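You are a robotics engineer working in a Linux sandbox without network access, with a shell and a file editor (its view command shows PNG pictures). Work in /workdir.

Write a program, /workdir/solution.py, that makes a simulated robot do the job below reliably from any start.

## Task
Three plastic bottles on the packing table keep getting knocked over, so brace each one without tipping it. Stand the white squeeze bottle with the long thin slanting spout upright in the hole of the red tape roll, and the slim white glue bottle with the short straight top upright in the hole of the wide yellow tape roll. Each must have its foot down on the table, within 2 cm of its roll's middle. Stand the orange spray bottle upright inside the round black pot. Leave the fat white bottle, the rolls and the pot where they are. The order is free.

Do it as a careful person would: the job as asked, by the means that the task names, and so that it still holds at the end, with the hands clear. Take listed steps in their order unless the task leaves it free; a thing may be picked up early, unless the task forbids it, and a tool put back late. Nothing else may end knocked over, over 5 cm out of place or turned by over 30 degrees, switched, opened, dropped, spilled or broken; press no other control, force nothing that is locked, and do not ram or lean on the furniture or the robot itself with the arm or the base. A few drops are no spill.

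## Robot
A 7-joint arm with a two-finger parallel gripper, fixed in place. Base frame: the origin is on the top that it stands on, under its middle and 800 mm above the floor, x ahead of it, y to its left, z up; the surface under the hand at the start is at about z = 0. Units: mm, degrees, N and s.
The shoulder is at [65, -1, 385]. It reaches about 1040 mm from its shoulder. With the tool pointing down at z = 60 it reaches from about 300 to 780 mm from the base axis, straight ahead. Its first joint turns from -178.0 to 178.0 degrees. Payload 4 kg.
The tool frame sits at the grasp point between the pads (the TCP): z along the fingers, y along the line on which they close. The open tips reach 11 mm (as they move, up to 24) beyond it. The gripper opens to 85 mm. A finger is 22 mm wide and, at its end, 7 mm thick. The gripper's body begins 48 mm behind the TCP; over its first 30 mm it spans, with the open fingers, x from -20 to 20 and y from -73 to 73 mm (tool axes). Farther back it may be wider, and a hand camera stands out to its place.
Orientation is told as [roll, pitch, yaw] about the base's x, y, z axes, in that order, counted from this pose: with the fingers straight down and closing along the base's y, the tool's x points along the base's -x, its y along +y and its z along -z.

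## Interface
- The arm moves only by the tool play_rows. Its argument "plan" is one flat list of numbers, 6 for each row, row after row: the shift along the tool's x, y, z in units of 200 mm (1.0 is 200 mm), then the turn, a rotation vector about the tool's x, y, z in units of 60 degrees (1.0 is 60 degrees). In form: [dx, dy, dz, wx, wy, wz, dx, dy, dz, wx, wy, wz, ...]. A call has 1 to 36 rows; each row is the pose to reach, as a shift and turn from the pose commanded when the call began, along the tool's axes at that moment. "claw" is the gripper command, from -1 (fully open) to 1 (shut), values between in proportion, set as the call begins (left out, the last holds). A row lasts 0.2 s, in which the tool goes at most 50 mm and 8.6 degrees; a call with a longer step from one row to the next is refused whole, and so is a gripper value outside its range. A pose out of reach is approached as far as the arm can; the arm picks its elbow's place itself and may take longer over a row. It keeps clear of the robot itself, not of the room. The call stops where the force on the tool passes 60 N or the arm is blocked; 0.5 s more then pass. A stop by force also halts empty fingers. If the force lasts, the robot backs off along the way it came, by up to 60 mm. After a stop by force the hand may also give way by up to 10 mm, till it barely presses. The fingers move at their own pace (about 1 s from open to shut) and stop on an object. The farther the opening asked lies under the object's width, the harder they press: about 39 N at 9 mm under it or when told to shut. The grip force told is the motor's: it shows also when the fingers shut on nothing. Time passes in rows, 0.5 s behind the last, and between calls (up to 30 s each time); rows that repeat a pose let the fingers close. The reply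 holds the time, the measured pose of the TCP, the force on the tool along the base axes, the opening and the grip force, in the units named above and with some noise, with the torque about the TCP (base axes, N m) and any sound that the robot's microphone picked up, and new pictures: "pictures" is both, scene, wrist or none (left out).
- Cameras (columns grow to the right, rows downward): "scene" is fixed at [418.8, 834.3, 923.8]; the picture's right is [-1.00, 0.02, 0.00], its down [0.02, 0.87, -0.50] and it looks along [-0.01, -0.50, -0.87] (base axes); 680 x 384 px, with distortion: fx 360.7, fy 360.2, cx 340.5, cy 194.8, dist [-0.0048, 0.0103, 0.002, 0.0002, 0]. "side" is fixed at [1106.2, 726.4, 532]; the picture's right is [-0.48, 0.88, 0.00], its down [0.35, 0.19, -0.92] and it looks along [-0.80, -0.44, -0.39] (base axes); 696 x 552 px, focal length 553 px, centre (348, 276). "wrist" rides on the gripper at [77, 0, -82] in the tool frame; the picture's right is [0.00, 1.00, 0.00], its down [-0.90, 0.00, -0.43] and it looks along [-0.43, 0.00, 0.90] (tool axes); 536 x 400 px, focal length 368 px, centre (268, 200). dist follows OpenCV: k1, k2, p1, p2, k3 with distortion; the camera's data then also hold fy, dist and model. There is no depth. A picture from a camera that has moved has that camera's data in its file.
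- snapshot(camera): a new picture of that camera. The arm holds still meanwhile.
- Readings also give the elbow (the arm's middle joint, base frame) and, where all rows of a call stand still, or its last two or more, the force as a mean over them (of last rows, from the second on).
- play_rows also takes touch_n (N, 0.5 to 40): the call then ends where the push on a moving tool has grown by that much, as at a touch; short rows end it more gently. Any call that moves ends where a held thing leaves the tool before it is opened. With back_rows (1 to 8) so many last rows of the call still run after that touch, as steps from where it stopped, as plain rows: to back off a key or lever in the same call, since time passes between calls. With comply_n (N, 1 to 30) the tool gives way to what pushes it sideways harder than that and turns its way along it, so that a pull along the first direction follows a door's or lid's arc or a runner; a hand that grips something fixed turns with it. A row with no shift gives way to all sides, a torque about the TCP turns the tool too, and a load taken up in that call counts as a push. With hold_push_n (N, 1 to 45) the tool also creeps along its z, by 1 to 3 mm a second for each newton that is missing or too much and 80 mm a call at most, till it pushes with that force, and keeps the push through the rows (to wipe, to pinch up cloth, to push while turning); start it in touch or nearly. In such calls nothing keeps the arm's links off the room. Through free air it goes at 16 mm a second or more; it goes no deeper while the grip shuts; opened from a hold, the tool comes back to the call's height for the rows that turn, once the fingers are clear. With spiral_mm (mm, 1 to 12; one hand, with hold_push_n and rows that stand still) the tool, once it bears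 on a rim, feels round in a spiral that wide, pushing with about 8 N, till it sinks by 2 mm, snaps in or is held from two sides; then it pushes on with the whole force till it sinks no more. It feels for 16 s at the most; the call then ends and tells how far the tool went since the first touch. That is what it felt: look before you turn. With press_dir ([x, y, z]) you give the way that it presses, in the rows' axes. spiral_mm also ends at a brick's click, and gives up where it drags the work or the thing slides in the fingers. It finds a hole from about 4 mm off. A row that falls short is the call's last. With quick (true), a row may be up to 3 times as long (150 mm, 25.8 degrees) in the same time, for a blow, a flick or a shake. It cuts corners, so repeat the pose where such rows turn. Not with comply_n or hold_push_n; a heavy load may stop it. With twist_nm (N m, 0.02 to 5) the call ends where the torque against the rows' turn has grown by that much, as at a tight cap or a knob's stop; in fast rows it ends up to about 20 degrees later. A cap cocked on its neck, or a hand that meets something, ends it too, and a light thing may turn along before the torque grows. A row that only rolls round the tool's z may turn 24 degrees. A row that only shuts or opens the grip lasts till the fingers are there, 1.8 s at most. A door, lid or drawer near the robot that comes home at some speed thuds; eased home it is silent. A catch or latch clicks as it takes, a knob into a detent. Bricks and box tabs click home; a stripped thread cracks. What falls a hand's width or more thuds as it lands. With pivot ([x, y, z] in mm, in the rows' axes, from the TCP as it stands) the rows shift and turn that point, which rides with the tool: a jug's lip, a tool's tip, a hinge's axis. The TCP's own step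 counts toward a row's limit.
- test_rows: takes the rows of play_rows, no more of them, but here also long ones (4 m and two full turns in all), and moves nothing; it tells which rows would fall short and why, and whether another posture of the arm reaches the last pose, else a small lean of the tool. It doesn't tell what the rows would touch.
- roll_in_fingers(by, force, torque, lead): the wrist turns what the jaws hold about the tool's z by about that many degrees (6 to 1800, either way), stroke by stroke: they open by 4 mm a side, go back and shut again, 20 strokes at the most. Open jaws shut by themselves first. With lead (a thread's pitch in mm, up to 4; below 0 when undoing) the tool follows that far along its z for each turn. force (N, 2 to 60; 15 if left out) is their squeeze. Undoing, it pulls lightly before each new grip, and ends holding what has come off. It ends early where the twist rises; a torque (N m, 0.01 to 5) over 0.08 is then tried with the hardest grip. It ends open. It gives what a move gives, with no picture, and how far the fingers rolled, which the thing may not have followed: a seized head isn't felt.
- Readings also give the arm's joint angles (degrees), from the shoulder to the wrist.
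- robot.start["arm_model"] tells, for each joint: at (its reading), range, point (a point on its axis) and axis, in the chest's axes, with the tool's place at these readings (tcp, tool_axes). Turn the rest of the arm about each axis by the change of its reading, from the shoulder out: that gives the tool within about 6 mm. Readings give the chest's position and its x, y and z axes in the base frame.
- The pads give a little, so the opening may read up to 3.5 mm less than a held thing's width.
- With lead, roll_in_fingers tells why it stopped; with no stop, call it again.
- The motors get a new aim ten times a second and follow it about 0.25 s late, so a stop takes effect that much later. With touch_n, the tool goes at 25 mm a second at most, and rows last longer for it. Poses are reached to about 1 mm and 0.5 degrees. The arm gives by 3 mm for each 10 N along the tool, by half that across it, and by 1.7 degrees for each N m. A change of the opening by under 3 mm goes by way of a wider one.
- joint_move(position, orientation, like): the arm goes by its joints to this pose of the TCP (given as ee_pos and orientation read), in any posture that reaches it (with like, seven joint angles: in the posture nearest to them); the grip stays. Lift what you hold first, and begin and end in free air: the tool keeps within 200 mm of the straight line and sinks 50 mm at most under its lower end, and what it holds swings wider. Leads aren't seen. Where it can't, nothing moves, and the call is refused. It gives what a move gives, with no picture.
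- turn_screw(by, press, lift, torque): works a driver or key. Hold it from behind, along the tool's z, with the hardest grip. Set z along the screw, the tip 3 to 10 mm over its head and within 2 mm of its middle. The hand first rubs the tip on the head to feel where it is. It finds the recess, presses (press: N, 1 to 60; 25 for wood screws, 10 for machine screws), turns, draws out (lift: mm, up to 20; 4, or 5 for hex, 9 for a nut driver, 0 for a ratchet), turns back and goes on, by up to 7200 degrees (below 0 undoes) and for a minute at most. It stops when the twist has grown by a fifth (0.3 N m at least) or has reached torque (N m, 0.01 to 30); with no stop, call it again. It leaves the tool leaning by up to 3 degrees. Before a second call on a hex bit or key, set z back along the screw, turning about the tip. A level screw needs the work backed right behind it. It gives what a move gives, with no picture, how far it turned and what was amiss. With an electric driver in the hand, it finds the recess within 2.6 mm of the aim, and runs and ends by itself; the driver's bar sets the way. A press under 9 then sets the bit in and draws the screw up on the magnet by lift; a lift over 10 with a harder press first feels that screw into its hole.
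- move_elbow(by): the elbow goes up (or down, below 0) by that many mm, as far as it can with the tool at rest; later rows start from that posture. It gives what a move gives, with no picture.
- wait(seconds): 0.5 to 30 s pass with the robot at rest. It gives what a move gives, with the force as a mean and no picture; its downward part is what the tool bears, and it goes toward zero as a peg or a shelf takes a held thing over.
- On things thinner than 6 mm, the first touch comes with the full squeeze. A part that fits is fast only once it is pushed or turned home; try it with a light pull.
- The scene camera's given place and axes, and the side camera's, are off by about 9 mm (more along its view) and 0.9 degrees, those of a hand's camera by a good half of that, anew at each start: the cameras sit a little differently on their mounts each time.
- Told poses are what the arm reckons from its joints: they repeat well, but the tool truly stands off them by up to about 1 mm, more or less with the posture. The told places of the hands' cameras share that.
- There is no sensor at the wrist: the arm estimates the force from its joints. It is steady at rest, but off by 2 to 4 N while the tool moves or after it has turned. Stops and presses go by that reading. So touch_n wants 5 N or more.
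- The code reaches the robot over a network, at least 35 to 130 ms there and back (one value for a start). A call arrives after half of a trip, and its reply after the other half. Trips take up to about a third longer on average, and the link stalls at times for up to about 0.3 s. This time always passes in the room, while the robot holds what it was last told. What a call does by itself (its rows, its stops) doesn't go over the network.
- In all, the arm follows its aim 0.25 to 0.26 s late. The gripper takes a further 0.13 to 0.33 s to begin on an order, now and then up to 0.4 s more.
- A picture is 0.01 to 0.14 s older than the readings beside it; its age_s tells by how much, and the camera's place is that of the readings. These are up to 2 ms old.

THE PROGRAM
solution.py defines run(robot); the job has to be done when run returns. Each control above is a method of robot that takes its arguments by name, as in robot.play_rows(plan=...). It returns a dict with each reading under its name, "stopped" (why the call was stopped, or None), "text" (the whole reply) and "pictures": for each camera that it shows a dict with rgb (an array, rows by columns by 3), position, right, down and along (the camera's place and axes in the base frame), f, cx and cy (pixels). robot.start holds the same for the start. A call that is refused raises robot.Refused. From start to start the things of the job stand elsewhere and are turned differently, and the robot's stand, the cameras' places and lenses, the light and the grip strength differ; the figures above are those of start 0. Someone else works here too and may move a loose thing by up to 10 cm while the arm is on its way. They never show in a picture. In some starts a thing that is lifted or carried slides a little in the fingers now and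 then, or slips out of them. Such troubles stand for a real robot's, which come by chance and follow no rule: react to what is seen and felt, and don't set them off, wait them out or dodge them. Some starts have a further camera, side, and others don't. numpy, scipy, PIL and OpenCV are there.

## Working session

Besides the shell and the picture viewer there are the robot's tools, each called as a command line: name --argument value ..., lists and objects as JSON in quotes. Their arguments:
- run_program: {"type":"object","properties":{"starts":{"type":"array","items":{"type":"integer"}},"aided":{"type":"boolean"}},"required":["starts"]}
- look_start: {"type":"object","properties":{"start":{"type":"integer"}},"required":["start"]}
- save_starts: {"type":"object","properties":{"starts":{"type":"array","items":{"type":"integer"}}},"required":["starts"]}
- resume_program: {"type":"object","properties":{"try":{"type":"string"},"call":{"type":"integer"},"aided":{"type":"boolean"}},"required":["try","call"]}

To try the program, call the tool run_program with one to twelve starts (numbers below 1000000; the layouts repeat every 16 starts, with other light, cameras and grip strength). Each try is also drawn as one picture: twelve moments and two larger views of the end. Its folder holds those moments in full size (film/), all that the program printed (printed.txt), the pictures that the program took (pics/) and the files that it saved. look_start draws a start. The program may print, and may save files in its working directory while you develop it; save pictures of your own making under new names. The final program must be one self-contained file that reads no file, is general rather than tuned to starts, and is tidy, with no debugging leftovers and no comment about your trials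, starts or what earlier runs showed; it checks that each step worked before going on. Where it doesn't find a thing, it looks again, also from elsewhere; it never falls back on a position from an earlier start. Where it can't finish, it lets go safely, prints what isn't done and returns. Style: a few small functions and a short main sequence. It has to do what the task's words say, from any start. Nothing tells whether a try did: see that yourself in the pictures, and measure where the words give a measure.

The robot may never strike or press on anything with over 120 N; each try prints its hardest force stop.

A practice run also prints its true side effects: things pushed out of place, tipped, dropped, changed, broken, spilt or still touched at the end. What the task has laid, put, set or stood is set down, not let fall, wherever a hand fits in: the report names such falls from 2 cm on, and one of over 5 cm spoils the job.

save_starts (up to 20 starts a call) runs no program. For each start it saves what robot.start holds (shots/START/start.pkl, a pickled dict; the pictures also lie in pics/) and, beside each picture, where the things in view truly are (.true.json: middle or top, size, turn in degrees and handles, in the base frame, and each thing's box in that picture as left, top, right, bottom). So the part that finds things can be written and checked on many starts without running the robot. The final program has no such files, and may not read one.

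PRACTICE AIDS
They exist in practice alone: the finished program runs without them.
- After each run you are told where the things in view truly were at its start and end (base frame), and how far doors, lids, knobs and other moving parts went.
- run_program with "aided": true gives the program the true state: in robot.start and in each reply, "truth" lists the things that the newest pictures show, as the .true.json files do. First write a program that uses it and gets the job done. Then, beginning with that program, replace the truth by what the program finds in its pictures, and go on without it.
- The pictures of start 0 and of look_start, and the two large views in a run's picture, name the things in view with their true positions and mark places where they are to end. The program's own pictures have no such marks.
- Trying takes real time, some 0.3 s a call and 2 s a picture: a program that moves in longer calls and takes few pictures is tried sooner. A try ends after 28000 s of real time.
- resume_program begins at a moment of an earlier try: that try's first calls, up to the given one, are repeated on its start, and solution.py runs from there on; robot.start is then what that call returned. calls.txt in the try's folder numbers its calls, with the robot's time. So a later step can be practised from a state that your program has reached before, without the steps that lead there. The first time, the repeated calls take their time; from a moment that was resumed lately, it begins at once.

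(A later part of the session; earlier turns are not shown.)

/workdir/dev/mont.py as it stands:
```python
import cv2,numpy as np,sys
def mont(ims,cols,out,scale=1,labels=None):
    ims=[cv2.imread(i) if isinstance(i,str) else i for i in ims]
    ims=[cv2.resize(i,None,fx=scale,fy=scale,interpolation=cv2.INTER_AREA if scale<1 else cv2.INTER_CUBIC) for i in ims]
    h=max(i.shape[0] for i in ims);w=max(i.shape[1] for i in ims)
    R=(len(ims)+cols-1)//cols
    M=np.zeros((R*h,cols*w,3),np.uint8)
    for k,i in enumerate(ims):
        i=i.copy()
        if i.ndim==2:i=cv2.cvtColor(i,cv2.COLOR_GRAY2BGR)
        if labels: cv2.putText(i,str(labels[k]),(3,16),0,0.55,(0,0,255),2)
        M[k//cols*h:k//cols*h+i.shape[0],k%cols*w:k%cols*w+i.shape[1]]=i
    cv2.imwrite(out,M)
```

```bash
cd /workdir/dev; cat p3_*.py p4_*.py
```

```text
# ---------------------------------------------------------------- planning

SHOULDER = np.array([60.0, 0, 385])
UPPER_ARM, FOREARM, HAND = 420.8, 314.4, 309.5
BACK_OFF, TRAVEL_HEIGHT = 90, 370

# How the fingers hold a bottle: the height over its foot, how far beyond the TCP its axis
# lies, the opening on the way in and out, the width held, the tool's lean from the bottle's
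# axis, the height to carry it at, how far it may slide down and still be in the hand, and
# how far from the shoulder it may be put aside.
Hold = namedtuple("Hold", "height depth opening width tilt lift sag reach", defaults=(30, 18, 720))
HOLDS = {
    "squeeze bottle": [Hold(125, 14, 48, 31, tilt, 95, 55) for tilt in (45, 55, 64, 67, 70)],
    "glue bottle": [Hold(76, 5, 85, 59, tilt, 85) for tilt in (45, 52, 59, 66, 73)],
    "spray bottle": [Hold(208, depth, 85, 23, tilt, 42) for tilt in (30, 42, 54, 66, 76) for depth in (6, 16)],
}
# Height, depth, opening and width of the holds on a bottle that has fallen.
FALLEN_HOLDS = {
    "squeeze bottle": [(123, 14, 48, 31), (123, 16, 40, 31), (70, 8, 74, 55), (45, 8, 74, 55), (146, 17, 22, 5)],
    "glue bottle": [(127, 14, 44, 23), (127, 16, 34, 23), (80, 8, 78, 59), (50, 8, 78, 59), (25, 8, 78, 59)],
    "spray bottle": [(148, 14, 44, 27), (148, 16, 36, 27), (206, 6, 70, 23), (105, 10, 85, 62)],
}


class Trouble(Exception):
    """A step did not work."""


class Impasse(Trouble):
    """A step will not work while things stand as they do."""


def azimuth(points):
    return np.degrees(np.arctan2(points[..., 1], points[..., 0] - SHOULDER[0]))


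def apart(a, b):
    return np.linalg.norm(a[..., :2] - b[..., :2], axis=-1)


def wrapped(angle, period=360):
    return (angle + period / 2) % period - period / 2


def tool_axes(heading, tilt, side=0):
    """The tool leans from straight down toward `heading`, with the camera on top."""
    angles = np.stack(np.broadcast_arrays(heading, side, -tilt), -1)
    return Rotation.from_euler("ZXY", angles, degrees=True).as_matrix() * (1, -1, -1)


def tool_angles(axes):
    heading, side, back = Rotation.from_matrix(axes * (1, -1, -1)).as_euler("ZXY", degrees=True)
    return heading, -back, side


def holding(foot, heading, hold):
    """The tool's pose when it holds a bottle whose foot is there."""
    axes = tool_axes(heading, hold.tilt)
    return foot[..., :3] + hold.height * UP - hold.depth * axes[..., 2], axes


def backed(pose, distance=BACK_OFF):
    return pose[0] - distance * pose[1][:, 2], pose[1]


def lifted(pose, rise):
    return pose[0] + rise * UP, pose[1]


def raised(pose):
    return lifted(pose, max(0, TRAVEL_HEIGHT - pose[0][2]))


def stacked(poses):
    return map(np.array, zip(*poses))


def posture(position, axes):
    """Joint angles with the elbow up, and whether they are comfortably within range."""
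    wrist = position - HAND * axes[..., 2]
    out, up = apart(wrist, SHOULDER), wrist[..., 2] - SHOULDER[2]
    span = np.hypot(out, up).clip(200, 730)
    elbow = np.degrees(np.arccos((span ** 2 - UPPER_ARM ** 2 - FOREARM ** 2) / (2 * UPPER_ARM * FOREARM)))
    lean = np.degrees(np.arctan2(out, up) - np.arcsin(FOREARM * np.sin(np.radians(elbow)) / span))
    forearm = Rotation.from_euler("yz", np.stack([lean + elbow, azimuth(wrist)], -1), degrees=True)
    roll, bend, spin = (forearm.inv() * Rotation.from_matrix(axes * (-1, -1, 1))).as_euler("ZYZ", degrees=True).T
    joints = np.stack([azimuth(wrist), lean, 0 * lean, elbow, -roll, bend, -spin], -1)
    forearm_clear = (wrist[..., 2] > 230) | (lean + elbow > 147)
    return joints, (out > 275) & (span < 722) & (abs(azimuth(wrist)) < 103) & (bend < 110) & forearm_clear


def clearance(points, pose, opening):
    """The least distance from the hand to the points, up to 30 mm."""
    local = (points - pose[0]) @ pose[1]
    local[:, 1] = abs(local[:, 1])
    local = local[(local[:, 0] > -90) & (local[:, 1] < 105) & (local[:, 2] < 55)]
    links = hand_links(opening)[:, None]
    offset, bar = local[:, 1:] - links[..., :2], links[..., 2:4] - links[..., :2]
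    share = ((offset * bar).sum(-1) / (bar * bar).sum(-1)).clip(0, 1)
    beside = np.linalg.norm(offset - share[..., None] * bar, axis=-1) - links[..., 4]
    over = np.maximum(links[..., 5] - local[:, 0], local[:, 0] - links[..., 6])
    return np.hypot(beside.clip(0), over.clip(0)).min(initial=30)


def lowest(pose, hold):
    """The height of the hand's lowest point while it opens and closes."""
    return pose[0][2] + min((hand_cloud(width) @ pose[1][2]).min() for width in (hold.opening, hold.width))


def way_in(pose):
    return [raised(backed(pose)), backed(pose), pose]


def room(points, pose, hold, rises=(35, 70)):
    """The open hand's clearance from the points on its way to the pose, and above that way."""
    way = [backed(pose, distance) for distance in (0, 20, 50, BACK_OFF)]
    above = [lifted(step, rise) for step in way[::3] for rise in rises]
    return min(clearance(points, step, hold.opening) for step in way + above)


def cramped(gap):
    return 60 / gap if gap > 2 else np.inf


def cheapest(plans):
    cost, *plan = min(plans + [(np.inf,)], key=first)
    if cost == np.inf:
        raise Impasse("the hand has no room")
    return plan


def best_heading(obstacles, name, place, hold, swung=None):
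    """(cost, heading) of the hand's best way to a bottle at this place.

    A swing is a heading counted from the azimuth. With `swung`, the hand already holds
    the bottle at that swing and is to leave it there.
    """
    picking = swung is None
    obstacles = obstacles[(obstacles[:, 2] > hold.height - 60) & (apart(obstacles, place) < 500)]
    options = [(np.inf, 0)]
    for swing in range(-135, 136, 3 if picking else 9):
        heading = azimuth(place) + swing
        pose = holding(place, heading, hold)
        askew = abs(wrapped(heading - place[3], 180)) if picking and name == "spray bottle" else 0
        if askew <= 55 and posture(*stacked(way_in(pose)))[1].all():
            own = room(placed(CLOUDS[name], place), pose, hold, ()) if picking else 30
            awkward = abs(swing - (swung or 0) / 2) / 60 + (askew / 15) ** 2
            options.append((cramped(room(obstacles, pose, hold)) + cramped(2.4 * own) + awkward, heading))
    return min(options)


def plan_grasp(things, name, goal):
    """The hold and the two headings that leave the hand most room."""
    obstacles, plans = cloud(things, [name]), []
    for hold in HOLDS[name]:
        pick_cost, pick = best_heading(obstacles, name, things[name], hold)
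        put_cost, put = best_heading(obstacles, name, goal, hold, pick - azimuth(things[name]))
        plans.append((pick_cost + put_cost + hold.tilt / 30 + hold.depth / 8, hold, pick, put))
    return cheapest(plans)


def in_tool(name, place, pose):
    """Points of a bottle in the axes of the tool that grips it."""
    return (placed(CLOUDS[name][::5], place) - pose[0]) @ pose[1]


def plan_parking(obstacles, bare, bottle, hold, start):
    """(cost, poses) that take a bottle, held at `start`, over all things and down on a bare spot."""
    heights = ndimage.maximum_filter(relief(obstacles), 5)
    load = np.vstack([bottle, hand_cloud(hold.width)[::9]])
    reach = apart(TABLE, SHOULDER)
    spots = TABLE[::5, ::5][((bare > 50) & (reach > 330) & (reach < hold.reach))[::5, ::5]]
    best = np.inf, None
    for spot, swing in product(spots[apart(spots, start[0]).argsort()[:24]], range(-120, 121, 30)):
        end = holding(spot, azimuth(spot) + swing, hold)
        if bare[cell(end[0] + bottle @ end[1].T)].min() < 20:
            continue
        positions, axes = stacked([start, *arc(start, end)])
        points = positions[:, None] + load @ axes.transpose(0, 2, 1)
        lift = ndimage.maximum_filter((heights[cell(points)] - points[..., 2]).max(1).clip(0), 5) + 25
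        way = [start, *zip(positions + np.outer(lift, UP), axes), end]
        joints, reachable = posture(*stacked(way + way_in(end)))
        length = np.linalg.norm(np.diff(positions, axis=0), axis=1).sum()
        cost = length / 150 + lift.max() / 80 + np.ptp(joints[:, 6]) / 120 + 50 / joints[:, 5].min()
        if cost < best[0] and reachable[2:].all() and wrist_for(way_in(start) + way)[1]:
            best = min(best, (cost + cramped(room(obstacles, end, hold)), way), key=first)
    return best


def fallen_grasps(obstacles, name, place, floor):
    """(cost, hold, pose) of the ways to grip a fallen bottle."""
    obstacles = obstacles[apart(obstacles, place) < 500]
    for size, tilt, spin in product(FALLEN_HOLDS[name], (45, 58, 66, 74, 82, 90, 105, 120, 135), range(0, 360, 10)):
        hold = Hold(*size, tilt)
        position, axes = holding(np.zeros(3), spin, hold)
        pose = placed(position, place), rotation(place) @ axes
        if pose[1][2, 2] > -0.3 or name == "spray bottle" and hold.opening > 50 and spin % 180:
            continue
        under = lowest(pose, hold) - floor
        if under > 3 and posture(*stacked(way_in(pose)))[1].all():
            awkward = 15 / under + 30 / hold.width + tilt / 15 + 8 * abs(pose[1][2, 1])
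            own = room(placed(CLOUDS[name], place), pose, hold, ())
            yield cramped(room(obstacles, pose, hold)) + cramped(4 * own) + awkward, hold, pose


def plan_righting(things, bare, name, floor):
    """The hold and the poses that stand a fallen bottle up, or else lay it within easy reach."""
    obstacles, plans = cloud(things, [name]), {True: [], False: []}
    for cost, hold, pose in sorted(fallen_grasps(obstacles, name, things[name], floor), key=first):
        stands = hold.tilt <= 90 and lowest(holding(np.zeros(3), 0, hold), hold) > 8
        if not stands:
            hold = hold._replace(height=30, tilt=hold.tilt - 90, reach=600)
        if cost < np.inf and len(plans[stands]) < 8:
            more, way = plan_parking(obstacles, bare, in_tool(name, things[name], pose), hold, pose)
            plans[stands].append((cost + more + 25 * (not stands), hold, way))
    return cheapest(plans[True] + plans[False])


def underside(name, hold):
    """The lowest points of hand and bottle together, from the bottle's foot at heading 0."""
    position, axes = holding(np.zeros(3), 0, hold)
    hand = position + hand_cloud(hold.width) @ axes.T
    points = np.vstack([hand] + [placed(CLOUDS[name], standing(-hold.sag * UP, yaw)) for yaw in (0, 180)])
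    points = points[points[:, 2].argsort()]
    return points[np.unique((points[:, :2] / 20).round(), axis=0, return_index=True)[1]]


def cheapest_path(costs, start, end):
    """Indices of the cheapest way through a three-dimensional array of costs."""
    steps = grid(*[(-1, 0, 1)] * 3).astype(int)
    lengths = np.linalg.norm(steps, axis=-1)
    costs = np.pad(costs, 1, constant_values=1e9)
    total, before = np.full(costs.shape, 1e9), None
    total[tuple(end + 1)] = 0
    while not np.array_equal(total, before):
        total, before = np.minimum(total, ndimage.grey_erosion(total, structure=-lengths) + costs), total
    path = [start + 1]
    while total[tuple(path[-1])] > 0:
        options = path[-1] + steps.reshape(-1, 3)
        path.append(options[(total[tuple(options.T)] + lengths.ravel()).argmin()])
    return np.array(path) - 1


def plan_route(heights, bare, name, hold, start, end):
    """Poses that carry a bottle from start to end, both [x, y, z, heading] of the foot.

    The way stays low and over bare table where it can, and rises over the rest.
    """
    ends = np.array([[*p[:2], wrapped(p[3] - azimuth(p))] for p in (start, end)])
    pitch = np.array([20, 20, 12])
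    low, high = np.r_[ends[:, :2].min(0) - 200, -156], np.r_[ends[:, :2].max(0) + 200, 168]
    low += (ends[0] - low) % pitch
    states = grid(*map(np.arange, low, high, pitch))
    feet, swings = states.reshape(-1, 3) * (1, 1, 0), states[..., 2].ravel()
    headings = azimuth(feet) + swings
    turns = Rotation.from_rotvec(np.outer(headings, UP), degrees=True).as_matrix()
    heights = ndimage.maximum_filter(heights, 5)
    lift = np.full(len(feet), hold.lift)
    for point in underside(name, hold):
        lift = np.maximum(lift, heights[cell(feet + turns @ point)] - point[2] + 15)
    joints, reachable = posture(*holding(feet + np.outer(lift, UP), headings, hold))
    costs = 4 * ~bare[cell(feet)] + lift / 100 + (joints[:, 5] < 20) + 500 * (~reachable | (lift > 290))
    path = cheapest_path(costs.reshape(states.shape[:3]), *np.round((ends - low) / pitch).astype(int))
    lift = lift.reshape(states.shape[:3])[tuple(np.pad(path, ((1, 1), (0, 0)), "edge").T)]
    way = np.vstack([ends[0], ndimage.gaussian_filter1d(low + path * pitch, 0.8, axis=0), ends[1]])
    feet = np.c_[way[:, :2], ndimage.grey_dilation(lift, structure=[-60, -30, 0, 0, 0, -30, -60])]
    return list(zip(*holding(feet, azimuth(feet) + way[:, 2], hold)))


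def paces(name, hold, way):
    """Row lengths along a way: brisk over rims, slow where the flat bottle goes broadside."""
    positions, axes = stacked(way)
    steps = np.diff(positions, axis=0)
    broadside = abs((steps * axes[1:, :, 1]).sum(1)) / (np.linalg.norm(steps, axis=1) + 0.1)
    low = positions[:-1, 2] < holding(hold.lift * UP, 0, hold)[0][2] + 15
    return np.where(low, 1 / np.hypot(1 / 28, broadside / 14 * (name == "spray bottle")), 40)


def wrist_for(poses):
    """Joint angles for the first pose, and whether they leave the wrist travel for the others."""
    joints = posture(*stacked(poses))[0]
    rolls = np.unwrap(joints[:, [4, 6]], period=180, axis=0) - joints[0, [4, 6]]
    options = joints[0], wrapped(joints[0] * (1, 1, 1, 1, 1, -1, 1) + (0, 0, 0, 0, 180, 0, 180))
    travel = [max(abs(option[[4, 6]] + rolls).max(), 150) for option in options]
    return options[np.argmin(travel)], min(travel) < 168


def arc(start, end):
    """Poses from start to end that take the wrist round the first joint."""
    ends = []
    for position, axes in (start, end):
        wrist, (heading, *leans) = position - HAND * axes[:, 2], tool_angles(axes)
        ends.append([azimuth(wrist), apart(wrist, SHOULDER), position[2], wrapped(heading - azimuth(wrist)), *leans])
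    bearing, out, height, swing, *leans = np.linspace(*ends, 20)[1:].T
    axes = tool_axes(bearing + swing, *leans)
    positions = SHOULDER + out[:, None] * tool_axes(bearing, 0)[..., 0] + HAND * axes[..., 2]
    return list(zip(np.c_[positions[:, :2], height], axes))


def swung_in(pose):
    """The pose turned about the first joint until the arm is well clear of the robot's post."""
    turn = turned((0, 0, min(0, 70.0 - posture(*pose)[0][0])))
    return SHOULDER + turn @ (pose[0] - SHOULDER), turn @ pose[1]


def lookout(bearing, swing=0, tilt=45):
    """A high pose that overlooks the table toward this azimuth."""
    axes = tool_axes(bearing + swing, tilt)
    return placed(np.array([360, 0, 385]), standing(SHOULDER, bearing)) + HAND * axes[:, 2], axes


def viewpoints(point, bias):
    """Two poses above all things that look at the point, from either side of the swing `bias`."""
    swings, tilts = grid(np.arange(-130, 131, 10), np.arange(10, 71, 5)).reshape(-1, 2).T
    axes = tool_axes(azimuth(point) + swings, tilts)
    camera, sight = axes @ (77, 0, -82), axes @ (-0.36, 0, 0.93)
    positions = point - camera + sight * (TRAVEL_HEIGHT + camera[:, 2:] - point[2]) / sight[:, 2:]
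    joints, reachable = posture(positions, axes)
    costs = 2 * abs(tilts - 45) + (swings - bias) ** 2 / 300 + 1000 * (~reachable | (abs(joints).max(1) > 150))
    pairs = costs[:, None] + costs + 2 * abs(swings[:, None] - swings - 80)
    return [(positions[k], axes[k]) for k in np.unravel_index(pairs.argmin(), pairs.shape) if reachable[k]]


# ---------------------------------------------------------------- the arm

def claw_for(opening):
    return 1 - 2 * opening / 85


class Arm:
    def __init__(self, robot):
        self.robot, self.reading, self.mount = robot, robot.start, np.zeros(6)

    @property
    def pose(self):
        turn = Rotation.from_euler("xyz", self.reading["orientation"], degrees=True)
        return np.array(self.reading["ee_pos"]), turn.as_matrix() * (-1, 1, -1)

    @property
    def opening(self):
        return self.reading["gripper_width"]

    @property
    def is_holding(self):
        return self.opening > 2 and self.reading["finger_force"] > 10

    def is_at(self, pose):
        return np.linalg.norm(self.pose[0] - pose[0]) < 8 and np.linalg.norm(self.pose[1] - pose[1]) < 0.07

    def call(self, control, **arguments):
        """Use one of the robot's controls; tell whether the call was accepted."""
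        try:
            self.reading = control(**arguments)
        except self.robot.Refused:
            return False
        return True

    def play(self, poses, step, **options):
        """Go through the poses at `step` mm a row, till the end or a stop."""
        positions, axes = stacked([self.pose, *poses])
        turns = Rotation.from_matrix(axes)
        spans = np.maximum(np.linalg.norm(np.diff(positions, axis=0), axis=1) / step,
                           np.degrees((turns[:-1].inv() * turns[1:]).magnitude()) / 7)
        clock = np.r_[0, np.cumsum(spans + 0.01)]
        ticks = np.linspace(0, clock[-1], int(clock[-1]) + 2)[1:]
        for batch in np.array_split(ticks, len(ticks) // 36 + 1):
            here, facing = self.pose
            shifts = (np.column_stack([np.interp(batch, clock, axis) for axis in positions.T]) - here) @ facing
            twists = (Rotation.from_matrix(facing.T) * Slerp(clock, turns)(batch)).as_rotvec(degrees=True)
            plan = np.c_[shifts / 200, twists / 60].ravel().tolist()
            if not self.call(self.robot.play_rows, plan=plan, **options) or self.reading["stopped"]:
                break

    def move(self, poses, step=35, **options):
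        self.play(poses, step, **options)
        if not self.is_at(poses[-1]):
            raise Trouble((self.reading["stopped"] or "the hand did not arrive").split(";")[0])

    def carry(self, poses):
        """Go gently through poses that turn the hand far, keeping the elbow high."""
        for index in range(0, len(poses), 6):
            self.move(poses[index:index + 6], 20)
            if abs(self.reading["joint angles"][2]) > 15:
                self.call(self.robot.move_elbow, by=200)

    def rise(self):
        if not self.is_at(raised(self.pose)):
            self.play([raised(self.pose)], 45)

    def swing_to(self, pose):
        if not self.is_at(pose):
            self.play(arc(self.pose, pose), 45)

    def jump(self, pose, joints):
        position, axes = swung_in(pose)
        angles = Rotation.from_matrix(axes * (-1, 1, -1)).as_euler("xyz", degrees=True)
        return self.call(self.robot.joint_move, position=position.tolist(), orientation=angles.tolist(),
                         like=np.r_[min(joints[0], 70), joints[1:]].tolist())

    def travel(self, pose, *onward):
        """Take the empty hand over all things to a high pose, ready for the poses `onward`."""
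        self.rise()
        self.swing_to(swung_in(self.pose))
        joints = wrist_for([pose, *onward])[0]
        if not self.jump(pose, joints):
            between = lookout(azimuth((self.pose[0] + pose[0]) / 2))
            self.jump(between, posture(*between)[0])
            self.jump(pose, joints)
        self.swing_to(pose)
        if not self.is_at(pose):
            raise Trouble("the hand did not arrive")

    def grip(self, opening):
        self.call(self.robot.play_rows, plan=[0] * 6, claw=claw_for(opening))

    def look(self):
        picture = self.robot.snapshot(camera="wrist")["pictures"]["wrist"]
        return View(picture, self.pose, self.opening, self.mount)

    def look_from(self, poses):
        """Views from those of the poses that the arm gets to."""
        views = []
        for pose in poses:
            with suppress(Trouble):
                self.travel(pose)
                if self.opening < 83:
                    self.grip(85)
                views.append(self.look())
        return views
```

```bash
cd /workdir/dev; cat p5_*.py p6_*.py; cat spy.py; cat J.sh; cat ev.py
```

```text
# ---------------------------------------------------------------- the things on the table

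# The things in the order in which they are sought, each with the least likeness that counts.
LEAST = {"red roll": 0.15, "yellow roll": 0.15, "pot": 0.25, "spray bottle": 0.17, "glue bottle": 0.33,
         "fat bottle": 0.36, "tray": 0.2, "squeeze bottle": 0.26, "coder": 0.2}
# A bottle whose upright likeness is below this may have fallen.
UPRIGHT = {"squeeze bottle": 0.36, "spray bottle": 0.3, "glue bottle": 0.52}
HOLDERS = {"squeeze bottle": "red roll", "spray bottle": "pot", "glue bottle": "yellow roll"}
SPOTS = np.array([spot for spot in TABLE[::10, ::10].reshape(-1, 3)
                  if 200 < apart(spot, SHOULDER) < 1020 and abs(azimuth(spot)) < 120])


class Table:
    """Where the things are, as far as the pictures tell."""

    def __init__(self, arm):
        self.arm, self.things = arm, {"stand": np.zeros(6)}
        self.overview, self.close_ups, self.handled = [], {}, set()
        self.variation = cycle((0, 30, -20, 20, -30))

    def heights(self, without):
        return relief(cloud(self.things, [without]))

    def ground(self, place):
        """The spot under the place that would bear a bottle: in the tray, in the pot or on the table."""
        tray, pot = (self.things.get(name, standing(np.full(3, 1e4))) for name in ("tray", "pot"))
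        in_tray = (abs((place[:3] - tray[:3]) @ rotation(tray))[:2] < (125, 190)).all()
        return np.r_[place[:2], 8 * in_tray + 4 * (apart(place, pot) < 40)]

    def bare(self, without):
        """For each cell, how far the white table top is free all round it."""
        free = seen_as(self.overview, TABLE, WHITE) & (self.heights(without) == 0)
        return CELL * ndimage.distance_transform_edt(free)

    def sweep(self):
        """Look over the whole table, near and far."""
        shift = next(self.variation)
        bearings = np.linspace(76, -42, 5) + shift / 3
        self.overview = self.arm.look_from([lookout(bearing, 60 + shift, 22) for bearing in bearings[:4]]
                                           + [lookout(bearing, shift) for bearing in bearings[::-1]])

    def weighed(self, name, found):
        """The (likeness, place) pairs, best first. A white bottle is doubted inside another thing,
        and by the green coils, whose many edges fit any outline a little."""
        others = cloud(self.things, [name])
        by_green = CELL * ndimage.distance_transform_edt(~seen_as(self.overview, TABLE, GREEN)) < 60

        def doubt(middle):
            return 0.15 * by_green[cell(middle)] + 0.25 * (np.linalg.norm(others - middle, axis=1).min() < 17)
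        return best_first((value - (name not in COLOURS) * doubt(placed(85 * UP, place)), place)
                          for value, place in found)

    def candidates(self, name, seek=search):
        """The three places where the overview best shows the thing."""
        probes = SPOTS[:, None] + square(48, 12) + 45 * UP
        spots = SPOTS[seen_as(self.overview, probes, COLOURS.get(name, WHITE)).any(1)]
        if name == "tray" and "fat bottle" in self.things:
            spots = spots[apart(spots, self.things["fat bottle"]) < 190]
        return [place for _, place in self.weighed(name, seek(self.overview, name, spots, self.heights(name)))[:3]]

    def guesses(self, name):
        """Places worth a close look: where the thing was, then what new sweeps suggest."""
        yield from [self.things.pop(name)] if name in self.things else self.candidates(name)
        for _ in range(2):
            self.sweep()
            yield from self.candidates(name)
            if name in self.handled:
                yield from self.candidates(name, search_fallen)

    def recognise(self, views, name, guess, fallen=False):
        """The (likeness, place) pairs that close views allow near a guess, best first."""
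        heights, spots = self.heights(name), guess[:3] + square(100, 100)
        if "bottle" in name:
            guess, spots = standing(self.ground(guess), guess[3]), np.array([self.ground(spot) for spot in spots])
        found = search(views, name, spots, heights) + [settle(views, name, guess, heights)]
        if fallen:
            found += [(value - 0.1, place) for lift, leans in ((0, range(15, 121, 15)), (49, [1]))
                      for value, place in search_fallen(views, name, spots + lift * UP, heights, leans)]
        return self.weighed(name, found)

    def look_at(self, place):
        return self.arm.look_from(viewpoints(placed(60 * UP, place), next(self.variation)))

    def inspect(self, name, guess):
        """Look closely at a place, and note where the thing is if it is near."""
        views = self.look_at(guess)
        found = self.recognise(views, name, guess)
        if all(value < UPRIGHT.get(name, LEAST[name]) for value, _ in found):
            views += self.look_at(guess)
            found = self.recognise(views, name, guess, fallen=name in self.handled)
        if all(value < LEAST[name] for value, _ in found):
            return False
        place = found[0][1]
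        if "bottle" in name and abs(place[4]) < 10 and place[2] < 25:
            place = standing(self.ground(placed(60 * UP, place)), place[3] + place[5])
        self.things[name], self.close_ups[name] = place, views
        refine(views, self.things, [name])
        if place[4]:
            place[2] += max(0, self.ground(place)[2] - placed(CLOUDS[ROUGH.get(name, name)], place)[:, 2].min())
        return True

    def find(self, name):
        if not any(self.inspect(name, guess) for guess in self.guesses(name)):
            raise Impasse(f"the {name} is nowhere to be seen")
        return self.things[name]

    def find_neighbours(self, name):
        """Look again at the things round a bottle, which its fall may have shifted."""
        for other in self.close_ups.keys() & self.things.keys() - {name, HOLDERS[name]}:
            if apart(placed(CLOUDS[other], self.things[other]), self.things[name]).min() < 150:
                self.inspect(other, self.things[other])

    def survey(self):
        """Find all things, and with their help how the camera sits on the hand."""
        self.sweep()
        locate_camera(self.overview)
        holders = {name: place for name in HOLDERS.values() for place in self.candidates(name)[:1]}
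        self.things.update(holders)
        refine(self.overview, self.things, holders, calibrate=True)
        for name in LEAST:
            with suppress(Trouble):
                self.find(name)
        exact = [name for name in self.close_ups if name not in ("tray", "coder")]
        for name in exact:
            self.things[name][2] = self.ground(self.things[name])[2] * (name != "pot")
        for _ in range(2):
            refine(sum(self.close_ups.values(), self.overview), self.things, exact, calibrate=True)

    def is_braced(self, name):
        holder, bottle = self.find(HOLDERS[name]), self.find(name)
        return not bottle[4] and apart(bottle, holder) < (30 if HOLDERS[name] == "pot" else 20)


# ---------------------------------------------------------------- the job

def check_hold(arm, hold):
    if abs(arm.opening - hold.width) > 7:
        raise Trouble("the fingers do not hold the bottle as they should")


def reach_for(arm, table, name, hold, way):
    """Bring the open hand up to the bottle, and make sure that it is still there."""
    arm.travel(*way_in(way[0]), *way)
    arm.move([backed(way[0])], claw=claw_for(hold.opening))
    if not still_there(arm.look(), name, table.things[name], table.heights(name)):
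        raise Trouble("the bottle is not where it was")


def lower(arm, hold, end, rim=7):
    """Lower the bottle past the rim until it bears; a second push rules out a false touch."""
    arm.move([lifted(end, rim + 18)], 25)
    for _ in range(2):
        check_hold(arm, hold)
        arm.play([lifted(end, -15)], 10, touch_n=7)
    if arm.pose[0][2] > end[0][2] + 30:
        raise Trouble("the bottle does not go down")


def park(arm, table, name, hold, bottle):
    """Put the bottle that is in the hand on a bare spot nearby, or failing that, straight down."""
    by_spout = arm.opening < 12 < hold.width
    hold = hold._replace(width=arm.opening)
    if by_spout:
        hold, bottle = hold._replace(height=165, depth=5, tilt=hold.tilt + 20), bottle - hold.sag * arm.pose[1][2]
    way = plan_parking(cloud(table.things, [name]), table.bare(name), bottle, hold, arm.pose)[1]
    try:
        if way is None:
            raise Trouble("there is no bare spot")
        arm.carry(way[1:-1])
        lower(arm, hold, way[-1])
    except Trouble:
        arm.play([lifted(arm.pose, (30 - arm.pose[0][2]) * arm.is_holding)], 10, touch_n=7)
    if by_spout:
        arm.grip(hold.opening)
        arm.play([lifted(arm.pose, -35)], 10, touch_n=7)


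@contextmanager
def gripping(arm, table, name, hold, way):
    """Grip the bottle at the first pose of the way; afterwards let go and back off."""
    reach_for(arm, table, name, hold, way)
    bottle = in_tool(name, table.things[name], way[0])
    table.handled.add(name)
    try:
        arm.move(way[:1], 15)
        arm.grip(hold.width - 14 if hold.width > 40 else 0)
        check_hold(arm, hold)
        yield
    except Trouble:
        if arm.is_holding and not arm.is_at(way[0]):
            park(arm, table, name, hold, bottle)
        raise
    finally:
        table.things[name] = standing(table.ground(arm.pose[0]))
        arm.grip(hold.opening)
        arm.play([backed(arm.pose)], 15)


def stand_up(arm, table, name):
    floor = table.ground(placed(60 * UP, table.things[name]))[2]
    hold, way = plan_righting(table.things, table.bare(name), name, floor)
    with gripping(arm, table, name, hold, way):
        arm.carry(way[1:-1])
        lower(arm, hold, way[-1])


def transfer(arm, table, name):
    place, goal = table.things[name], table.ground(table.things[HOLDERS[name]])
    hold, pick, put = plan_grasp(table.things, name, goal)
    route = plan_route(table.heights(name), table.bare(name) > 50, name, hold, np.r_[place[:3], pick], np.r_[goal, put])
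    way = [holding(place, pick, hold), *route]
    with gripping(arm, table, name, hold, way):
        arm.move(route, paces(name, hold, way))
        lower(arm, hold, holding(goal, put, hold), CLOUDS[HOLDERS[name]][:, 2].max())


def brace(arm, table, name):
    """Work until the bottle is seen upright in its holder; tell whether it is."""
    for _ in range(6):
        try:
            if table.is_braced(name):
                return True
            if name in table.handled:
                table.find_neighbours(name)
            step = stand_up if table.things[name][4] else transfer
            step(arm, table, name)
        except Trouble as trouble:
            print(f"{name}: {trouble}")
            if isinstance(trouble, Impasse):
                break
    return False


def run(robot):
    arm = Arm(robot)
    table = Table(arm)
    table.survey()
    for check in range(3):
        undone = [name for name in HOLDERS if not brace(arm, table, name)]
        if check and not undone:
            break
    arm.rise()
    for name in undone:
        print(f"Not done: the {name} does not stand in the {HOLDERS[name]}.")


# ---- practice logging only (not part of the final program)
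import pickle, time, traceback
LOG=[]; F=open('full.txt','w')
def note(*a): _print(*a,file=F,flush=True)
def truth(r):
    t=r.get('truth') or []; t=t.get('things',[]) if isinstance(t,dict) else t
    return [(x['name'][:4],x['centre'],x['yaw'],x['tilt']) for x in t if 'centre' in x and x['name']=={'sq':'wash bottle','gl':'glue bottle','sp':'small spray bottle'}.get((TAG[-1]+'  ').split(' ')[1][:2])]
class Spy:
    def __init__(s,r): s.r=r; s.start=r.start; s.Refused=r.Refused; s.now=r.start; s.n=0
    def __getattr__(s,n):
        def f(**k):
            s.n+=1
            if s.now['time_s']>CAP: raise TimeoutError('CAP')
            try: r=getattr(s.r,n)(**k)
            except s.Refused as e: note(s.n,'REFUSED',n,np.round(k.get('like',0)),s.now['joint angles'],str(e)[:200]); raise
            if n=='snapshot': LOG.append(dict(pic=r['pictures']['wrist'],now=s.now,tag=TAG[-1],n=s.n)); note(s.n,'snap',len(LOG)-1,truth(r))
            else: s.now=r; note(s.n,n[:4],*[r[k] for k in('time_s','ee_pos','joint angles','ft_force','gripper_width','finger_force')],(r['stopped'] or '')[:70])
            return r
        return f
TAG=['']; CAP=1700
_print=print
def print(*a): _print(*a); note('# PRINT',*a)
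def traced(owner,n,show):
    g=getattr(owner,n) if owner else globals()[n]
    def f(*a,**k):
        TAG.append(n+' '+' '.join(x for x in a if isinstance(x,str))); t=time.process_time()
        try: r=g(*a,**k)
        finally: tag=TAG.pop()
        note('#',tag,show(a,r),'%.1fs'%(time.process_time()-t)); return r
    setattr(owner,n,f) if owner else globals().__setitem__(n,f)
np.set_printoptions(suppress=True,precision=1,linewidth=250)
traced(Table,'weighed',lambda a,r:[(round(100*v),p.round().astype(int).tolist()) for v,p in r[:3]])
traced(Table,'inspect',lambda a,r:(r,[a[0].things.get(k) for k in a[0].things if a[1] in k]))
traced(Table,'sweep',lambda a,r:len(a[0].overview))
traced(Table,'survey',lambda a,r:({k:v.round(1).tolist() for k,v in a[0].things.items()},a[0].arm.mount.round(2).tolist()))
for n in('still_there','plan_grasp','park','reach_for'): traced(None,n,lambda a,r:r)
traced(None,'plan_righting',lambda a,r:(tuple(r[0][:5]),*[np.r_[p[0],tool_angles(p[1])].round().astype(int).tolist() for p in(r[1][0],r[1][-1])]))
job=run
def run(robot):
    try: job(Spy(robot))
    except TimeoutError: print('CAP')
    except Exception: print(traceback.format_exc()[-600:])
    pickle.dump(LOG,open('log.pkl','wb'))
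awk -v a=$2 -v b=$3 '$1>=a && $1<=b && ($2=="play"||$2=="join"||$2=="move"||$2=="REFUSED")' ../runs/$1/full.txt | sed -E 's/\.[0-9]//g; s/,//g; s/stopped in //' | cut -c1-125
import sys,re
# compact event list of a run
for run in sys.argv[1:]:
    print('==',run); t=0; last=None; tr=''; seen=set(); val=''
    for l in open(run+'/full.txt'):
        w=l.split()
        if len(w)>2 and w[1] in('play','join'): t=w[2]; n=w[0]
        if 'snap' in l and '[(' in l: tr=l[l.index('[('):].strip().replace('.0','')
        if 'snap' in l: pic=w[2]
        if l.startswith('# weighed'): val=' '.join(re.findall(r'\((-?\d+),',l))
        o=None
        if l.startswith('# survey'): o='surveyed'
        if l.startswith('# DROP') or l.startswith('# park') or l.startswith('# PRINT'): o=l[2:70].strip()
        if l.startswith('# plan_righting'): o='plan '+re.sub(r'array|\w+=|[ \d.]+s$',"",l.strip()[16:]).replace('  ',' ')[:140]
        if 'held thing' in l and w[0]!='#': o='SLIP '+l[l.index('['):l.index(']')+1]
        if 'REFUSED' in l: o='REFUSED '+w[2]
        if 'still_there' in l and 'False' in l: o='not there'
        m=re.match(r'# inspect (sq|sp|gl)\w+ bottle \((\w+), \[(?:array\(\[(.*?)\])?',l)
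        if m:
            p=[round(float(x)) for x in m[3].split(',')] if m[3] else None
            if not p or p[4]: o=f'{m[1]} {p} v {val} pic {pic} {tr}'
            key=(m[1],tr,bool(p)); tr=''
            if o and key in seen: o=None
            seen.add(key)
        if o and o!=last: print(' ',t,n,o); last=o
```

```bash
cd /workdir/dev; cat p[1-9]_*.py spy.py > ../solution.py; python ev.py ../runs/013_start35 ../runs/013_start37 ../runs/013_start44 ../runs/013_start46 ../runs/013_start36
```

```text
== ../runs/013_start35
  279.2 67 surveyed
  510.9 124 SLIP [398.0, 423.5, 267.0]
  515.2 126 PRINT spray bottle: stopped in row 14: the held thing left the tool
  651.6 164 DROP spray bottle [260.1 283.4 346.2]
  654.5 166 PRINT spray bottle: test drop
  704.2 178 sp [366, 324, 36, 58, 96, 90] v 41 39 30 pic 57 [('smal', [418, 424, 22], -33, 95)]
  785.5 189 plan spray bottle ((30, 16, 36, 27, 15), [444, 446, 35, 58, 9, 0], [600, 246, 45, 85, 15, 0])
  880.8 220 sp [590, 102, 33, 86, 95, 87] v 44 42 42 pic 68 [('smal', [589, 215, 22], -4, 95)]
  939.5 225 plan spray bottle ((148, 14, 44, 27, 90), [602, 250, 34, 85, -5, 7], [649, 286, 148, 87, 90, 0])
  969.1 233 PRINT spray bottle: the hand did not arrive
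  1022.2 246 sp None v 14 14 14 pic 77 [('smal', [616, 130, 22], 10, 95)]
  1137.9 276 sp [643, 20, 33, 100, 95, 86] v 48 44 43 pic 90 [('smal', [616, 130, 22], 10, 95)]
  1197.1 281 plan spray bottle ((148, 14, 44, 27, 90), [619, 166, 34, 99, -5, 6], [648, 236, 148, 83, 90, 0])
  1294.7 314 sp None v 9 9 9 pic 99 [('smal', [359, 83, 22], 144, 95)]
  1424.2 347 sp [285, -2, 36, 53, 96, 266] v 46 41 37 pic 112 [('smal', [359, 83, 22], 144, 95)]
  1424.2 347 PRINT spray bottle: the hand has no room
  1523.1 365 SLIP [899.0, 119.2, 167.8]
  1526.6 367 PRINT glue bottle: stopped in row 8: the held thing left the tool
  1701.6 409 PRINT CAP
== ../runs/013_start37
  290.2 69 surveyed
  380.1 90 SLIP [386.6, 670.2, 358.3]
  383.7 92 PRINT squeeze bottle: stopped in row 11: the held thing left the too
  517.9 127 DROP squeeze bottle [312.7 516.9 258. ]
  521.5 129 PRINT squeeze bottle: test drop
  607.9 148 sq [218, 661, 28, 293, 86, 290] v 52 50 50 pic 46 [('wash', [236, 566, 23], 24, 89)]
  662.3 154 plan squeeze bottle ((70, 8, 74, 55, 45), [247, 592, 39, -67, -41, 0], [245, 602, 76, -18, 45, 0])
  1054.5 269 SLIP [744.9, 123.4, 166.5]
  1058.1 271 PRINT glue bottle: stopped in row 9: the held thing left the tool
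== ../runs/013_start44
  282.0 67 surveyed
  487.9 122 DROP spray bottle [432.5 344.9 345.5]
  490.8 124 PRINT spray bottle: test drop
  575.2 140 sp [478, 249, 71, 287, 108, 268] v 40 40 40 pic 46 [('smal', [500, 145, 22], 14, 95)]
  667.8 152 PRINT spray bottle: the hand has no room
  722.7 161 REFUSED joint_move
  743.2 170 SLIP [694.8, 106.2, 165.4]
  746.8 172 PRINT glue bottle: stopped in row 9: the held thing left the tool
  1113.2 241 PRINT spray bottle: the hand has no room
  1477.0 300 PRINT Not done: the spray bottle does not stand in the pot.
== ../runs/013_start46
  294.4 60 surveyed
  508.7 108 DROP spray bottle [463.6  10.  345.5]
  511.5 110 PRINT spray bottle: test drop
  604.3 123 sp [593, -107, 10, 254, 23, 263] v 31 30 28 pic 46 [('smal', [630, -174, 41], 133, 85)]
  709.3 135 plan spray bottle ((206, 6, 70, 23, 45), [565, -185, 204, -24, 42, 23], [547, -203, 210, 38, 45, 0])
  726.3 138 not there
  726.3 138 PRINT spray bottle: the bottle is not where it was
  945.0 170 plan spray bottle ((148, 14, 44, 27, 82), [646, -208, 62, -38, 3, 60], [639, -258, 150, 37, 82, 0])
  1119.4 212 SLIP [641.4, -233.7, 359.0]
  1123.4 214 PRINT spray bottle: stopped in row 9: the held thing left the tool
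  1204.0 227 sp [661, -300, 36, 251, 96, 94] v 43 38 32 pic 83 [('smal', [633, -409, 22], 161, 95)]
  1280.8 235 PRINT spray bottle: the hand has no room
  1537.2 285 sp [663, -300, 35, 251, 96, 92] v 46 46 45 pic 106 [('smal', [634, -408, 22], 160, 95)]
  1638.4 297 PRINT spray bottle: the hand has no room
  1701.2 307 PRINT CAP
== ../runs/013_start36
  291.7 69 surveyed
  524.5 127 DROP spray bottle [ 65.1 344.6 346.2]
  527.3 129 PRINT spray bottle: test drop
  566.4 142 sp None v 4 4 4 pic 46 [('smal', [-134, 580, -778], -97, 95)]
  1244.1 257 not there
  1244.1 257 PRINT spray bottle: the bottle is not where it was
  1449.0 299 not there
  1449.0 299 PRINT spray bottle: the bottle is not where it was
  1650.0 339 not there
  1650.0 339 PRINT spray bottle: the bottle is not where it was
  1700.6 354 PRINT CAP
```

```bash
cd /workdir/dev; bash J.sh 013_start35 189 214; echo; bash J.sh 013_start35 225 236; echo; bash J.sh 013_start35 281 306
```

```text
189 play 785 [262 318 370] [80 12 -14 119 53 67 -126] [-0 -1 2] 85 0 
191 play 790 [369 212 369] [66 11 -4 119 52 65 -125] [-0 -1 2] 85 0 
192 join 799 [435 434 370] [47 31 -2 70 -0 69 8] [-1 -2 -0] 85 0 
193 play 801 [437 435 123] [47 48 -1 88 -0 33 9] [-0 -0 0] 35 0 
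195 play 803 [443 445 35] [47 59 -1 85 -0 26 9] [-1 -1 1] 35 0 
196 play 804 [442 446 34] [47 59 -1 85 -0 26 9] [-1 -1 1] 28 31 
197 play 808 [500 405 258] [37 39 -5 77 -1 52 24] [-0 -1 -3] 28 32 
198 play 809 [554 342 254] [24 41 -9 76 -1 53 42] [-1 -1 -4] 28 32 
199 play 812 [590 272 214] [12 45 -15 78 -1 49 60] [-2 -2 -3] 28 31 
200 move 813 [591 272 215] [12 45 -15 78 -1 49 60] [-2 -2 -3] 28 31 
201 play 814 [600 246 208] [7 46 -17 78 -1 49 66] [0 -0 -5] 28 32 
202 move 815 [600 246 208] [14 45 -5 79 -13 50 75] [-0 -2 -4] 28 32 
203 play 817 [599 245 69] [14 58 -6 81 -14 35 78] [-1 -0 -2] 28 31 
204 play 819 [599 247 36] [12 61 -7 81 -16 32 82] [1 1 0] 28 32 row 4: the force on the tool changed by as much as was aske
205 play 821 [600 245 36] [12 61 -7 81 -15 32 82] [-1 2 1] 28 31 row 1: the force on the tool changed by as much as was aske
206 play 822 [599 246 35] [12 61 -7 81 -15 32 82] [-2 0 0] 36 0 
207 play 824 [597 221 122] [10 52 -7 84 -14 39 81] [-1 1 -1] 36 0 
208 play 826 [597 222 369] [11 35 -5 66 -12 73 72] [-2 -0 -1] 36 0 
209 join 832 [277 208 370] [29 13 -3 101 -10 81 148] [-0 -0 -0] 36 0 
210 play 833 [277 208 370] [29 13 -3 101 -10 81 148] [-0 -0 -0] 85 0 
212 join 837 [269 27 370] [-36 10 1 121 -29 85 149] [-1 -1 -0] 85 0 
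214 join 841 [493 96 369] [-16 11 -1 120 -61 48 112] [-0 1 -1] 85 0 

225 play 939 [261 229 369] [78 7 -15 125 47 71 -133] [0 0 0] 85 0 
227 play 950 [333 134 369] [65 7 -5 125 46 70 -132] [-1 0 0] 85 0 
228 join 960 [613 256 369] [25 55 -0 24 1 108 60] [-0 -1 -0] 85 0 
229 play 962 [612 258 123] [24 63 -1 53 2 71 59] [-1 0 2] 44 0 
231 play 965 [606 251 42] [24 68 -1 58 3 61 58] [0 0 10] 46 1 
232 play 966 [603 250 36] [24 69 -1 57 3 61 58] [0 1 4] 47 1 
233 play 969 [613 256 122] [24 63 -0 53 1 71 59] [-0 0 -1] 44 0 
234 play 970 [613 256 369] [24 55 -1 24 2 108 60] [-2 0 -2] 44 0 
235 join 976 [369 131 369] [1 29 -2 88 -20 96 148] [-2 0 -1] 44 0 
236 play 977 [369 131 370] [1 28 -2 88 -20 96 148] [-2 -0 -0] 85 0 

281 play 1197 [263 226 370] [77 7 -15 125 47 72 -133] [0 -0 0] 85 0 
283 play 1206 [333 135 369] [64 7 -5 125 46 70 -131] [0 0 0] 85 0 
284 join 1218 [626 176 370] [18 48 -1 40 5 98 79] [-1 0 -0] 85 0 
285 play 1220 [626 176 122] [18 59 -1 63 5 63 77] [-2 -0 -0] 44 0 
287 play 1222 [618 166 33] [18 66 -1 65 6 54 76] [-0 0 -0] 44 0 
288 play 1223 [618 166 34] [18 66 -1 65 6 54 76] [0 0 -0] 27 31 
289 play 1225 [618 227 121] [3 59 -15 70 -8 52 87] [-1 -0 -5] 27 31 
290 move 1227 [618 227 121] [8 58 -7 71 -17 53 92] [-0 0 -5] 27 32 
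291 play 1228 [632 273 163] [-9 64 -26 75 -35 48 111] [0 0 -4] 27 31 
292 move 1230 [632 273 163] [-2 61 -11 76 -51 54 120] [0 -1 -5] 27 31 
293 play 1232 [646 258 190] [-18 75 -26 77 -65 62 143] [0 2 -5] 27 32 
294 move 1233 [647 258 189] [-11 73 -12 77 -76 72 147] [1 0 -6] 27 32 
295 play 1235 [649 236 190] [-16 80 -16 73 -77 78 151] [0 0 -6] 27 31 
296 move 1236 [648 236 190] [-12 79 -10 74 -82 83 152] [1 0 -5] 27 32 
297 play 1237 [648 236 172] [-12 81 -10 73 -82 83 153] [1 2 -5] 27 31 
298 play 1239 [648 236 147] [-12 84 -10 70 -81 83 153] [-0 0 -3] 27 32 row 4: the force on the tool changed by as much as was
299 play 1240 [648 235 147] [-12 84 -10 69 -80 83 153] [0 1 -2] 27 31 row 2: the force on the tool changed by as much as was 
300 play 1242 [648 235 146] [-12 84 -10 69 -80 83 153] [0 1 -3] 44 0 
301 play 1244 [637 146 147] [-20 84 -7 68 -75 89 151] [0 -0 -2] 44 0 
302 play 1245 [636 148 368] [-21 58 -8 80 -77 90 138] [0 1 -5] 44 0 
303 join 1250 [369 132 370] [0 29 -4 88 -20 96 148] [-1 -1 0] 43 0 
304 play 1251 [369 132 369] [0 29 -4 88 -20 95 148] [-1 -2 -1] 84 0 
306 join 1254 [270 28 370] [-36 10 1 121 -29 85 149] [-1 -1 -1] 84 0 
```

```bash
cd /workdir/runs/013_start35; ls; ls film | head -20; cat ../../dev/lib.py | head -60
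```

```text
calls.txt
film
film.png
full.txt
log.pkl
pics
printed.txt
solution.py
00_0s.png
01_46s.png
02_105s.png
03_165s.png
04_221s.png
05_357s.png
06_461s.png
07_676s.png
08_881s.png
09_1269s.png
10_1500s.png
11_1702s.png
import sys,time,pickle,glob
from mont import mont
for f in sorted(glob.glob('/workdir/dev/p[0-9]_*.py')): exec(compile(open(f).read(),f,'exec'))
NM={'wash':'squeeze bottle','glue':'glue bottle','spray':'spray bottle','red':'red roll','yellow':'yellow roll','pot':'pot','coder':'coder','fat':'fat bottle','tray':'tray'}
def tpose(r): return np.array(r["ee_pos"]), Rotation.from_euler("xyz", r["orientation"], degrees=True).as_matrix() @ np.diag([-1.,1,-1])
def oldlog(run):
    L=pickle.load(open(run,'rb')); mount=np.zeros(6); out=[]
    for l in L:
        if 'W' in l:
            v=View(l['pictures']['wrist'],tpose(l['now']),l['now']['gripper_width'],mount); v.tag=l['tag']
            v.T={NM[k]:np.r_[p,y] for k,(p,y) in l['W'].items()}; v.T['coder'][3]+=90; v.T['stand']=np.zeros(4)
            if not out or v.tag!='survey' or np.linalg.norm(out[-1].tool[0]-v.tool[0])>5: out.append(v)
    return out
def draw(v,things,k=1,pads=False):
    im=cv2.resize(v.picture['rgb'][...,::-1],None,fx=k,fy=k,interpolation=cv2.INTER_CUBIC)
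    P=[v.visible_outline(n,p,relief(cloud(things,[n])))[0] for n,p in things.items() if n!='stand']
    if pads: P.append(v.outline(v.on_tool(PADS),2)[0])
    for u in v.project(np.vstack(P)):
        if abs(u)<3000: cv2.circle(im,(int(u.real*k),int(u.imag*k)),1 if k>1 else 0,(255,0,255) if read(v.usable,np.array([u]))[0] else (0,255,0),-1)
    return im
TN={'wash bottle':'squeeze bottle','glue bottle':'glue bottle','small spray bottle':'spray bottle','tape roll':'red roll','roll of packing tape':'yellow roll','slop pot':'pot','hand coder':'coder','alcohol bottle':'fat bottle','sorting tray':'tray'}
def six(W): return {k:np.r_[v,0,0][:6] for k,v in W.items()}
def from_truth(T):
    W={}
    for n,t in T.items():
        if n in TN and 'centre' in t:
            k=TN[n]; y=t['yaw']+{'sq':180,'sp':180,'co':90}.get(k[:2],0)
            W[k]=np.r_[placed(np.array([-{'sq':20,'sp':8.5}.get(k[:2],0),0,0]),np.r_[t['centre'][:2],t['foot_top_z'][0],y,0,0]),y,0,0]
    return W
def layout(i):
    from lay import LAY
    W=from_truth(LAY[i]); w=W['squeeze bottle']-[0,0,0,185,0,0]
    W['fat bottle']=np.r_[placed(np.array([35,-92,0]),w),0]; W['tray']=np.r_[placed(np.array([109,-96,-8]),w),w[3]-135]; W['stand']=np.zeros(4)
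    return six(W)
def newlog(run,tags=None,ix=None):
    mount=np.zeros(6); out=[]
    for i,l in enumerate(pickle.load(open(run+'/log.pkl','rb'))):
        if ix is not None and i not in ix: continue
        if tags and l['tag'] not in tags: continue
        v=View(l['pic'],tpose(l['now']),l['now']['gripper_width'],mount); v.tag=l['tag']; v.T=l.get('W'); v.raw=l.get('raw'); out.append(v)
    return out
import os
WI=float(os.environ.get("WI",1000))
GL=float(os.environ.get("GL",0.2))
PAL=np.zeros((256,3),np.uint8); PAL[[3,128,1,2,4,8,16,32,64]]=[(150,150,150),(255,0,255),(255,255,255),(40,40,40),(0,0,255),(0,140,255),(0,255,255),(255,0,0),(0,140,0)]

import re
np.set_printoptions(suppress=True,precision=1,linewidth=200)
def surveyed(run,ix):
    V=newlog(run,ix=ix); W,m=eval(re.search(r'# survey  (.*\)) ',open(run+'/full.txt').read())[1]); V[0].mount[:]=m
    T=Table(None); T.things=six(W); return V,T
def testset(k):
    S=pickle.load(open('/workdir/dev/sets/%d.pkl'%k,'rb')); m=np.array(S['m'],float)
    mk=lambda L:[View(l['pic'],tpose(l['now']),l['now']['gripper_width'],m) for l in L]
    T=Table(None); T.things=six(S['W']); T.overview=mk(S['sweep']); C={n:mk(L) for n,L in S['close'].items()}
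    for n,p in layout(k%16).items(): T.things.setdefault(n,p)
    return T,C
def coloured_spots(V,n,S): return S[seen_as(V,S[:,None]+square(48,12)+45*UP,COLOURS.get(n,WHITE)).any(1)]
```

```bash
cd /workdir/dev; grep -n "snap" ../runs/013_start35/full.txt | awk '$3>=68 && $3<=100' | cut -c1-100; cat mont.py; sed -n '/^281 /,/^315 /p' ../runs/013_start35/full.txt | grep '^#' | cut -c1-200
```

```text
299:221 snap 68 [('smal', [589.0, 215.0, 22.0], -4.0, 95)]
303:223 snap 69 []
306:226 snap 70 []
313:230 snap 71 [('smal', [589.0, 215.0, 22.0], -4.0, 95)]
323:237 snap 72 []
325:239 snap 73 []
329:241 snap 74 [('smal', [616.0, 130.0, 22.0], 10.0, 95)]
331:243 snap 75 [('smal', [616.0, 130.0, 22.0], 10.0, 95)]
334:245 snap 76 [('smal', [616.0, 130.0, 22.0], 10.0, 95)]
336:247 snap 77 [('smal', [616.0, 130.0, 22.0], 10.0, 95)]
341:250 snap 78 []
344:253 snap 79 []
346:255 snap 80 []
348:257 snap 81 []
350:259 snap 82 []
352:261 snap 83 []
354:263 snap 84 []
356:265 snap 85 []
359:268 snap 86 []
364:271 snap 87 [('smal', [616.0, 130.0, 22.0], 10.0, 95)]
366:273 snap 88 [('smal', [616.0, 130.0, 22.0], 10.0, 95)]
369:275 snap 89 [('smal', [616.0, 130.0, 22.0], 10.0, 95)]
371:277 snap 90 [('smal', [616.0, 130.0, 22.0], 10.0, 95)]
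375:279 snap 91 []
378:282 snap 92 []
385:286 snap 93 [('smal', [616.0, 130.0, 22.0], 10.0, 95)]
406:305 snap 94 []
408:307 snap 95 []
412:309 snap 96 [('smal', [359.0, 83.0, 22.0], 144.0, 95)]
414:311 snap 97 [('smal', [359.0, 83.0, 22.0], 144.0, 95)]
417:313 snap 98 [('smal', [359.0, 83.0, 22.0], 144.0, 95)]
419:315 snap 99 [('smal', [359.0, 83.0, 22.0], 144.0, 95)]
424:318 snap 100 []
import cv2,numpy as np,sys
def mont(ims,cols,out,scale=1,labels=None):
    ims=[cv2.imread(i) if isinstance(i,str) else i for i in ims]
    ims=[cv2.resize(i,None,fx=scale,fy=scale,interpolation=cv2.INTER_AREA if scale<1 else cv2.INTER_CUBIC) for i in ims]
    h=max(i.shape[0] for i in ims);w=max(i.shape[1] for i in ims)
    R=(len(ims)+cols-1)//cols
    M=np.zeros((R*h,cols*w,3),np.uint8)
    for k,i in enumerate(ims):
        i=i.copy()
        if i.ndim==2:i=cv2.cvtColor(i,cv2.COLOR_GRAY2BGR)
        if labels: cv2.putText(i,str(labels[k]),(3,16),0,0.55,(0,0,255),2)
        M[k//cols*h:k//cols*h+i.shape[0],k%cols*w:k%cols*w+i.shape[1]]=i
    cv2.imwrite(out,M)
# weighed coder [(35, [441, 179, 0, 314, 0, 0]), (33, [438, 186, 0, 312, 0, 0]), (25, [450, 174, 0, 320, 0, 0])] 0.0s
# inspect coder (True, [array([441.2, 179.6,   0. , 313.9,   0. ,   0. ])]) 3.0s
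# plan_righting spray bottle ((148, 14, 44, 27, 90), [619, 166, 34, 99, -5, 6], [648, 236, 148, 83, 90, 0]) 5.0s
# still_there spray bottle True 0.0s
# reach_for spray bottle None 0.1s
# weighed pot [(69, [241, 209, 0, 0, 0, 0]), (69, [241, 209, 0, -1, 0, 0]), (13, [183, 101, 0, -4, 0, 0])] 0.0s
# inspect pot (True, [array([241. , 209. ,   0. ,  -0.1,   0. ,   0. ])]) 0.3s
# weighed spray bottle [(12, [502, 293, 0, 0, 0, 0]), (11, [502, 291, 0, 0, 0, 0]), (11, [502, 291, 0, 0, 0, 0])] 0.0s
```

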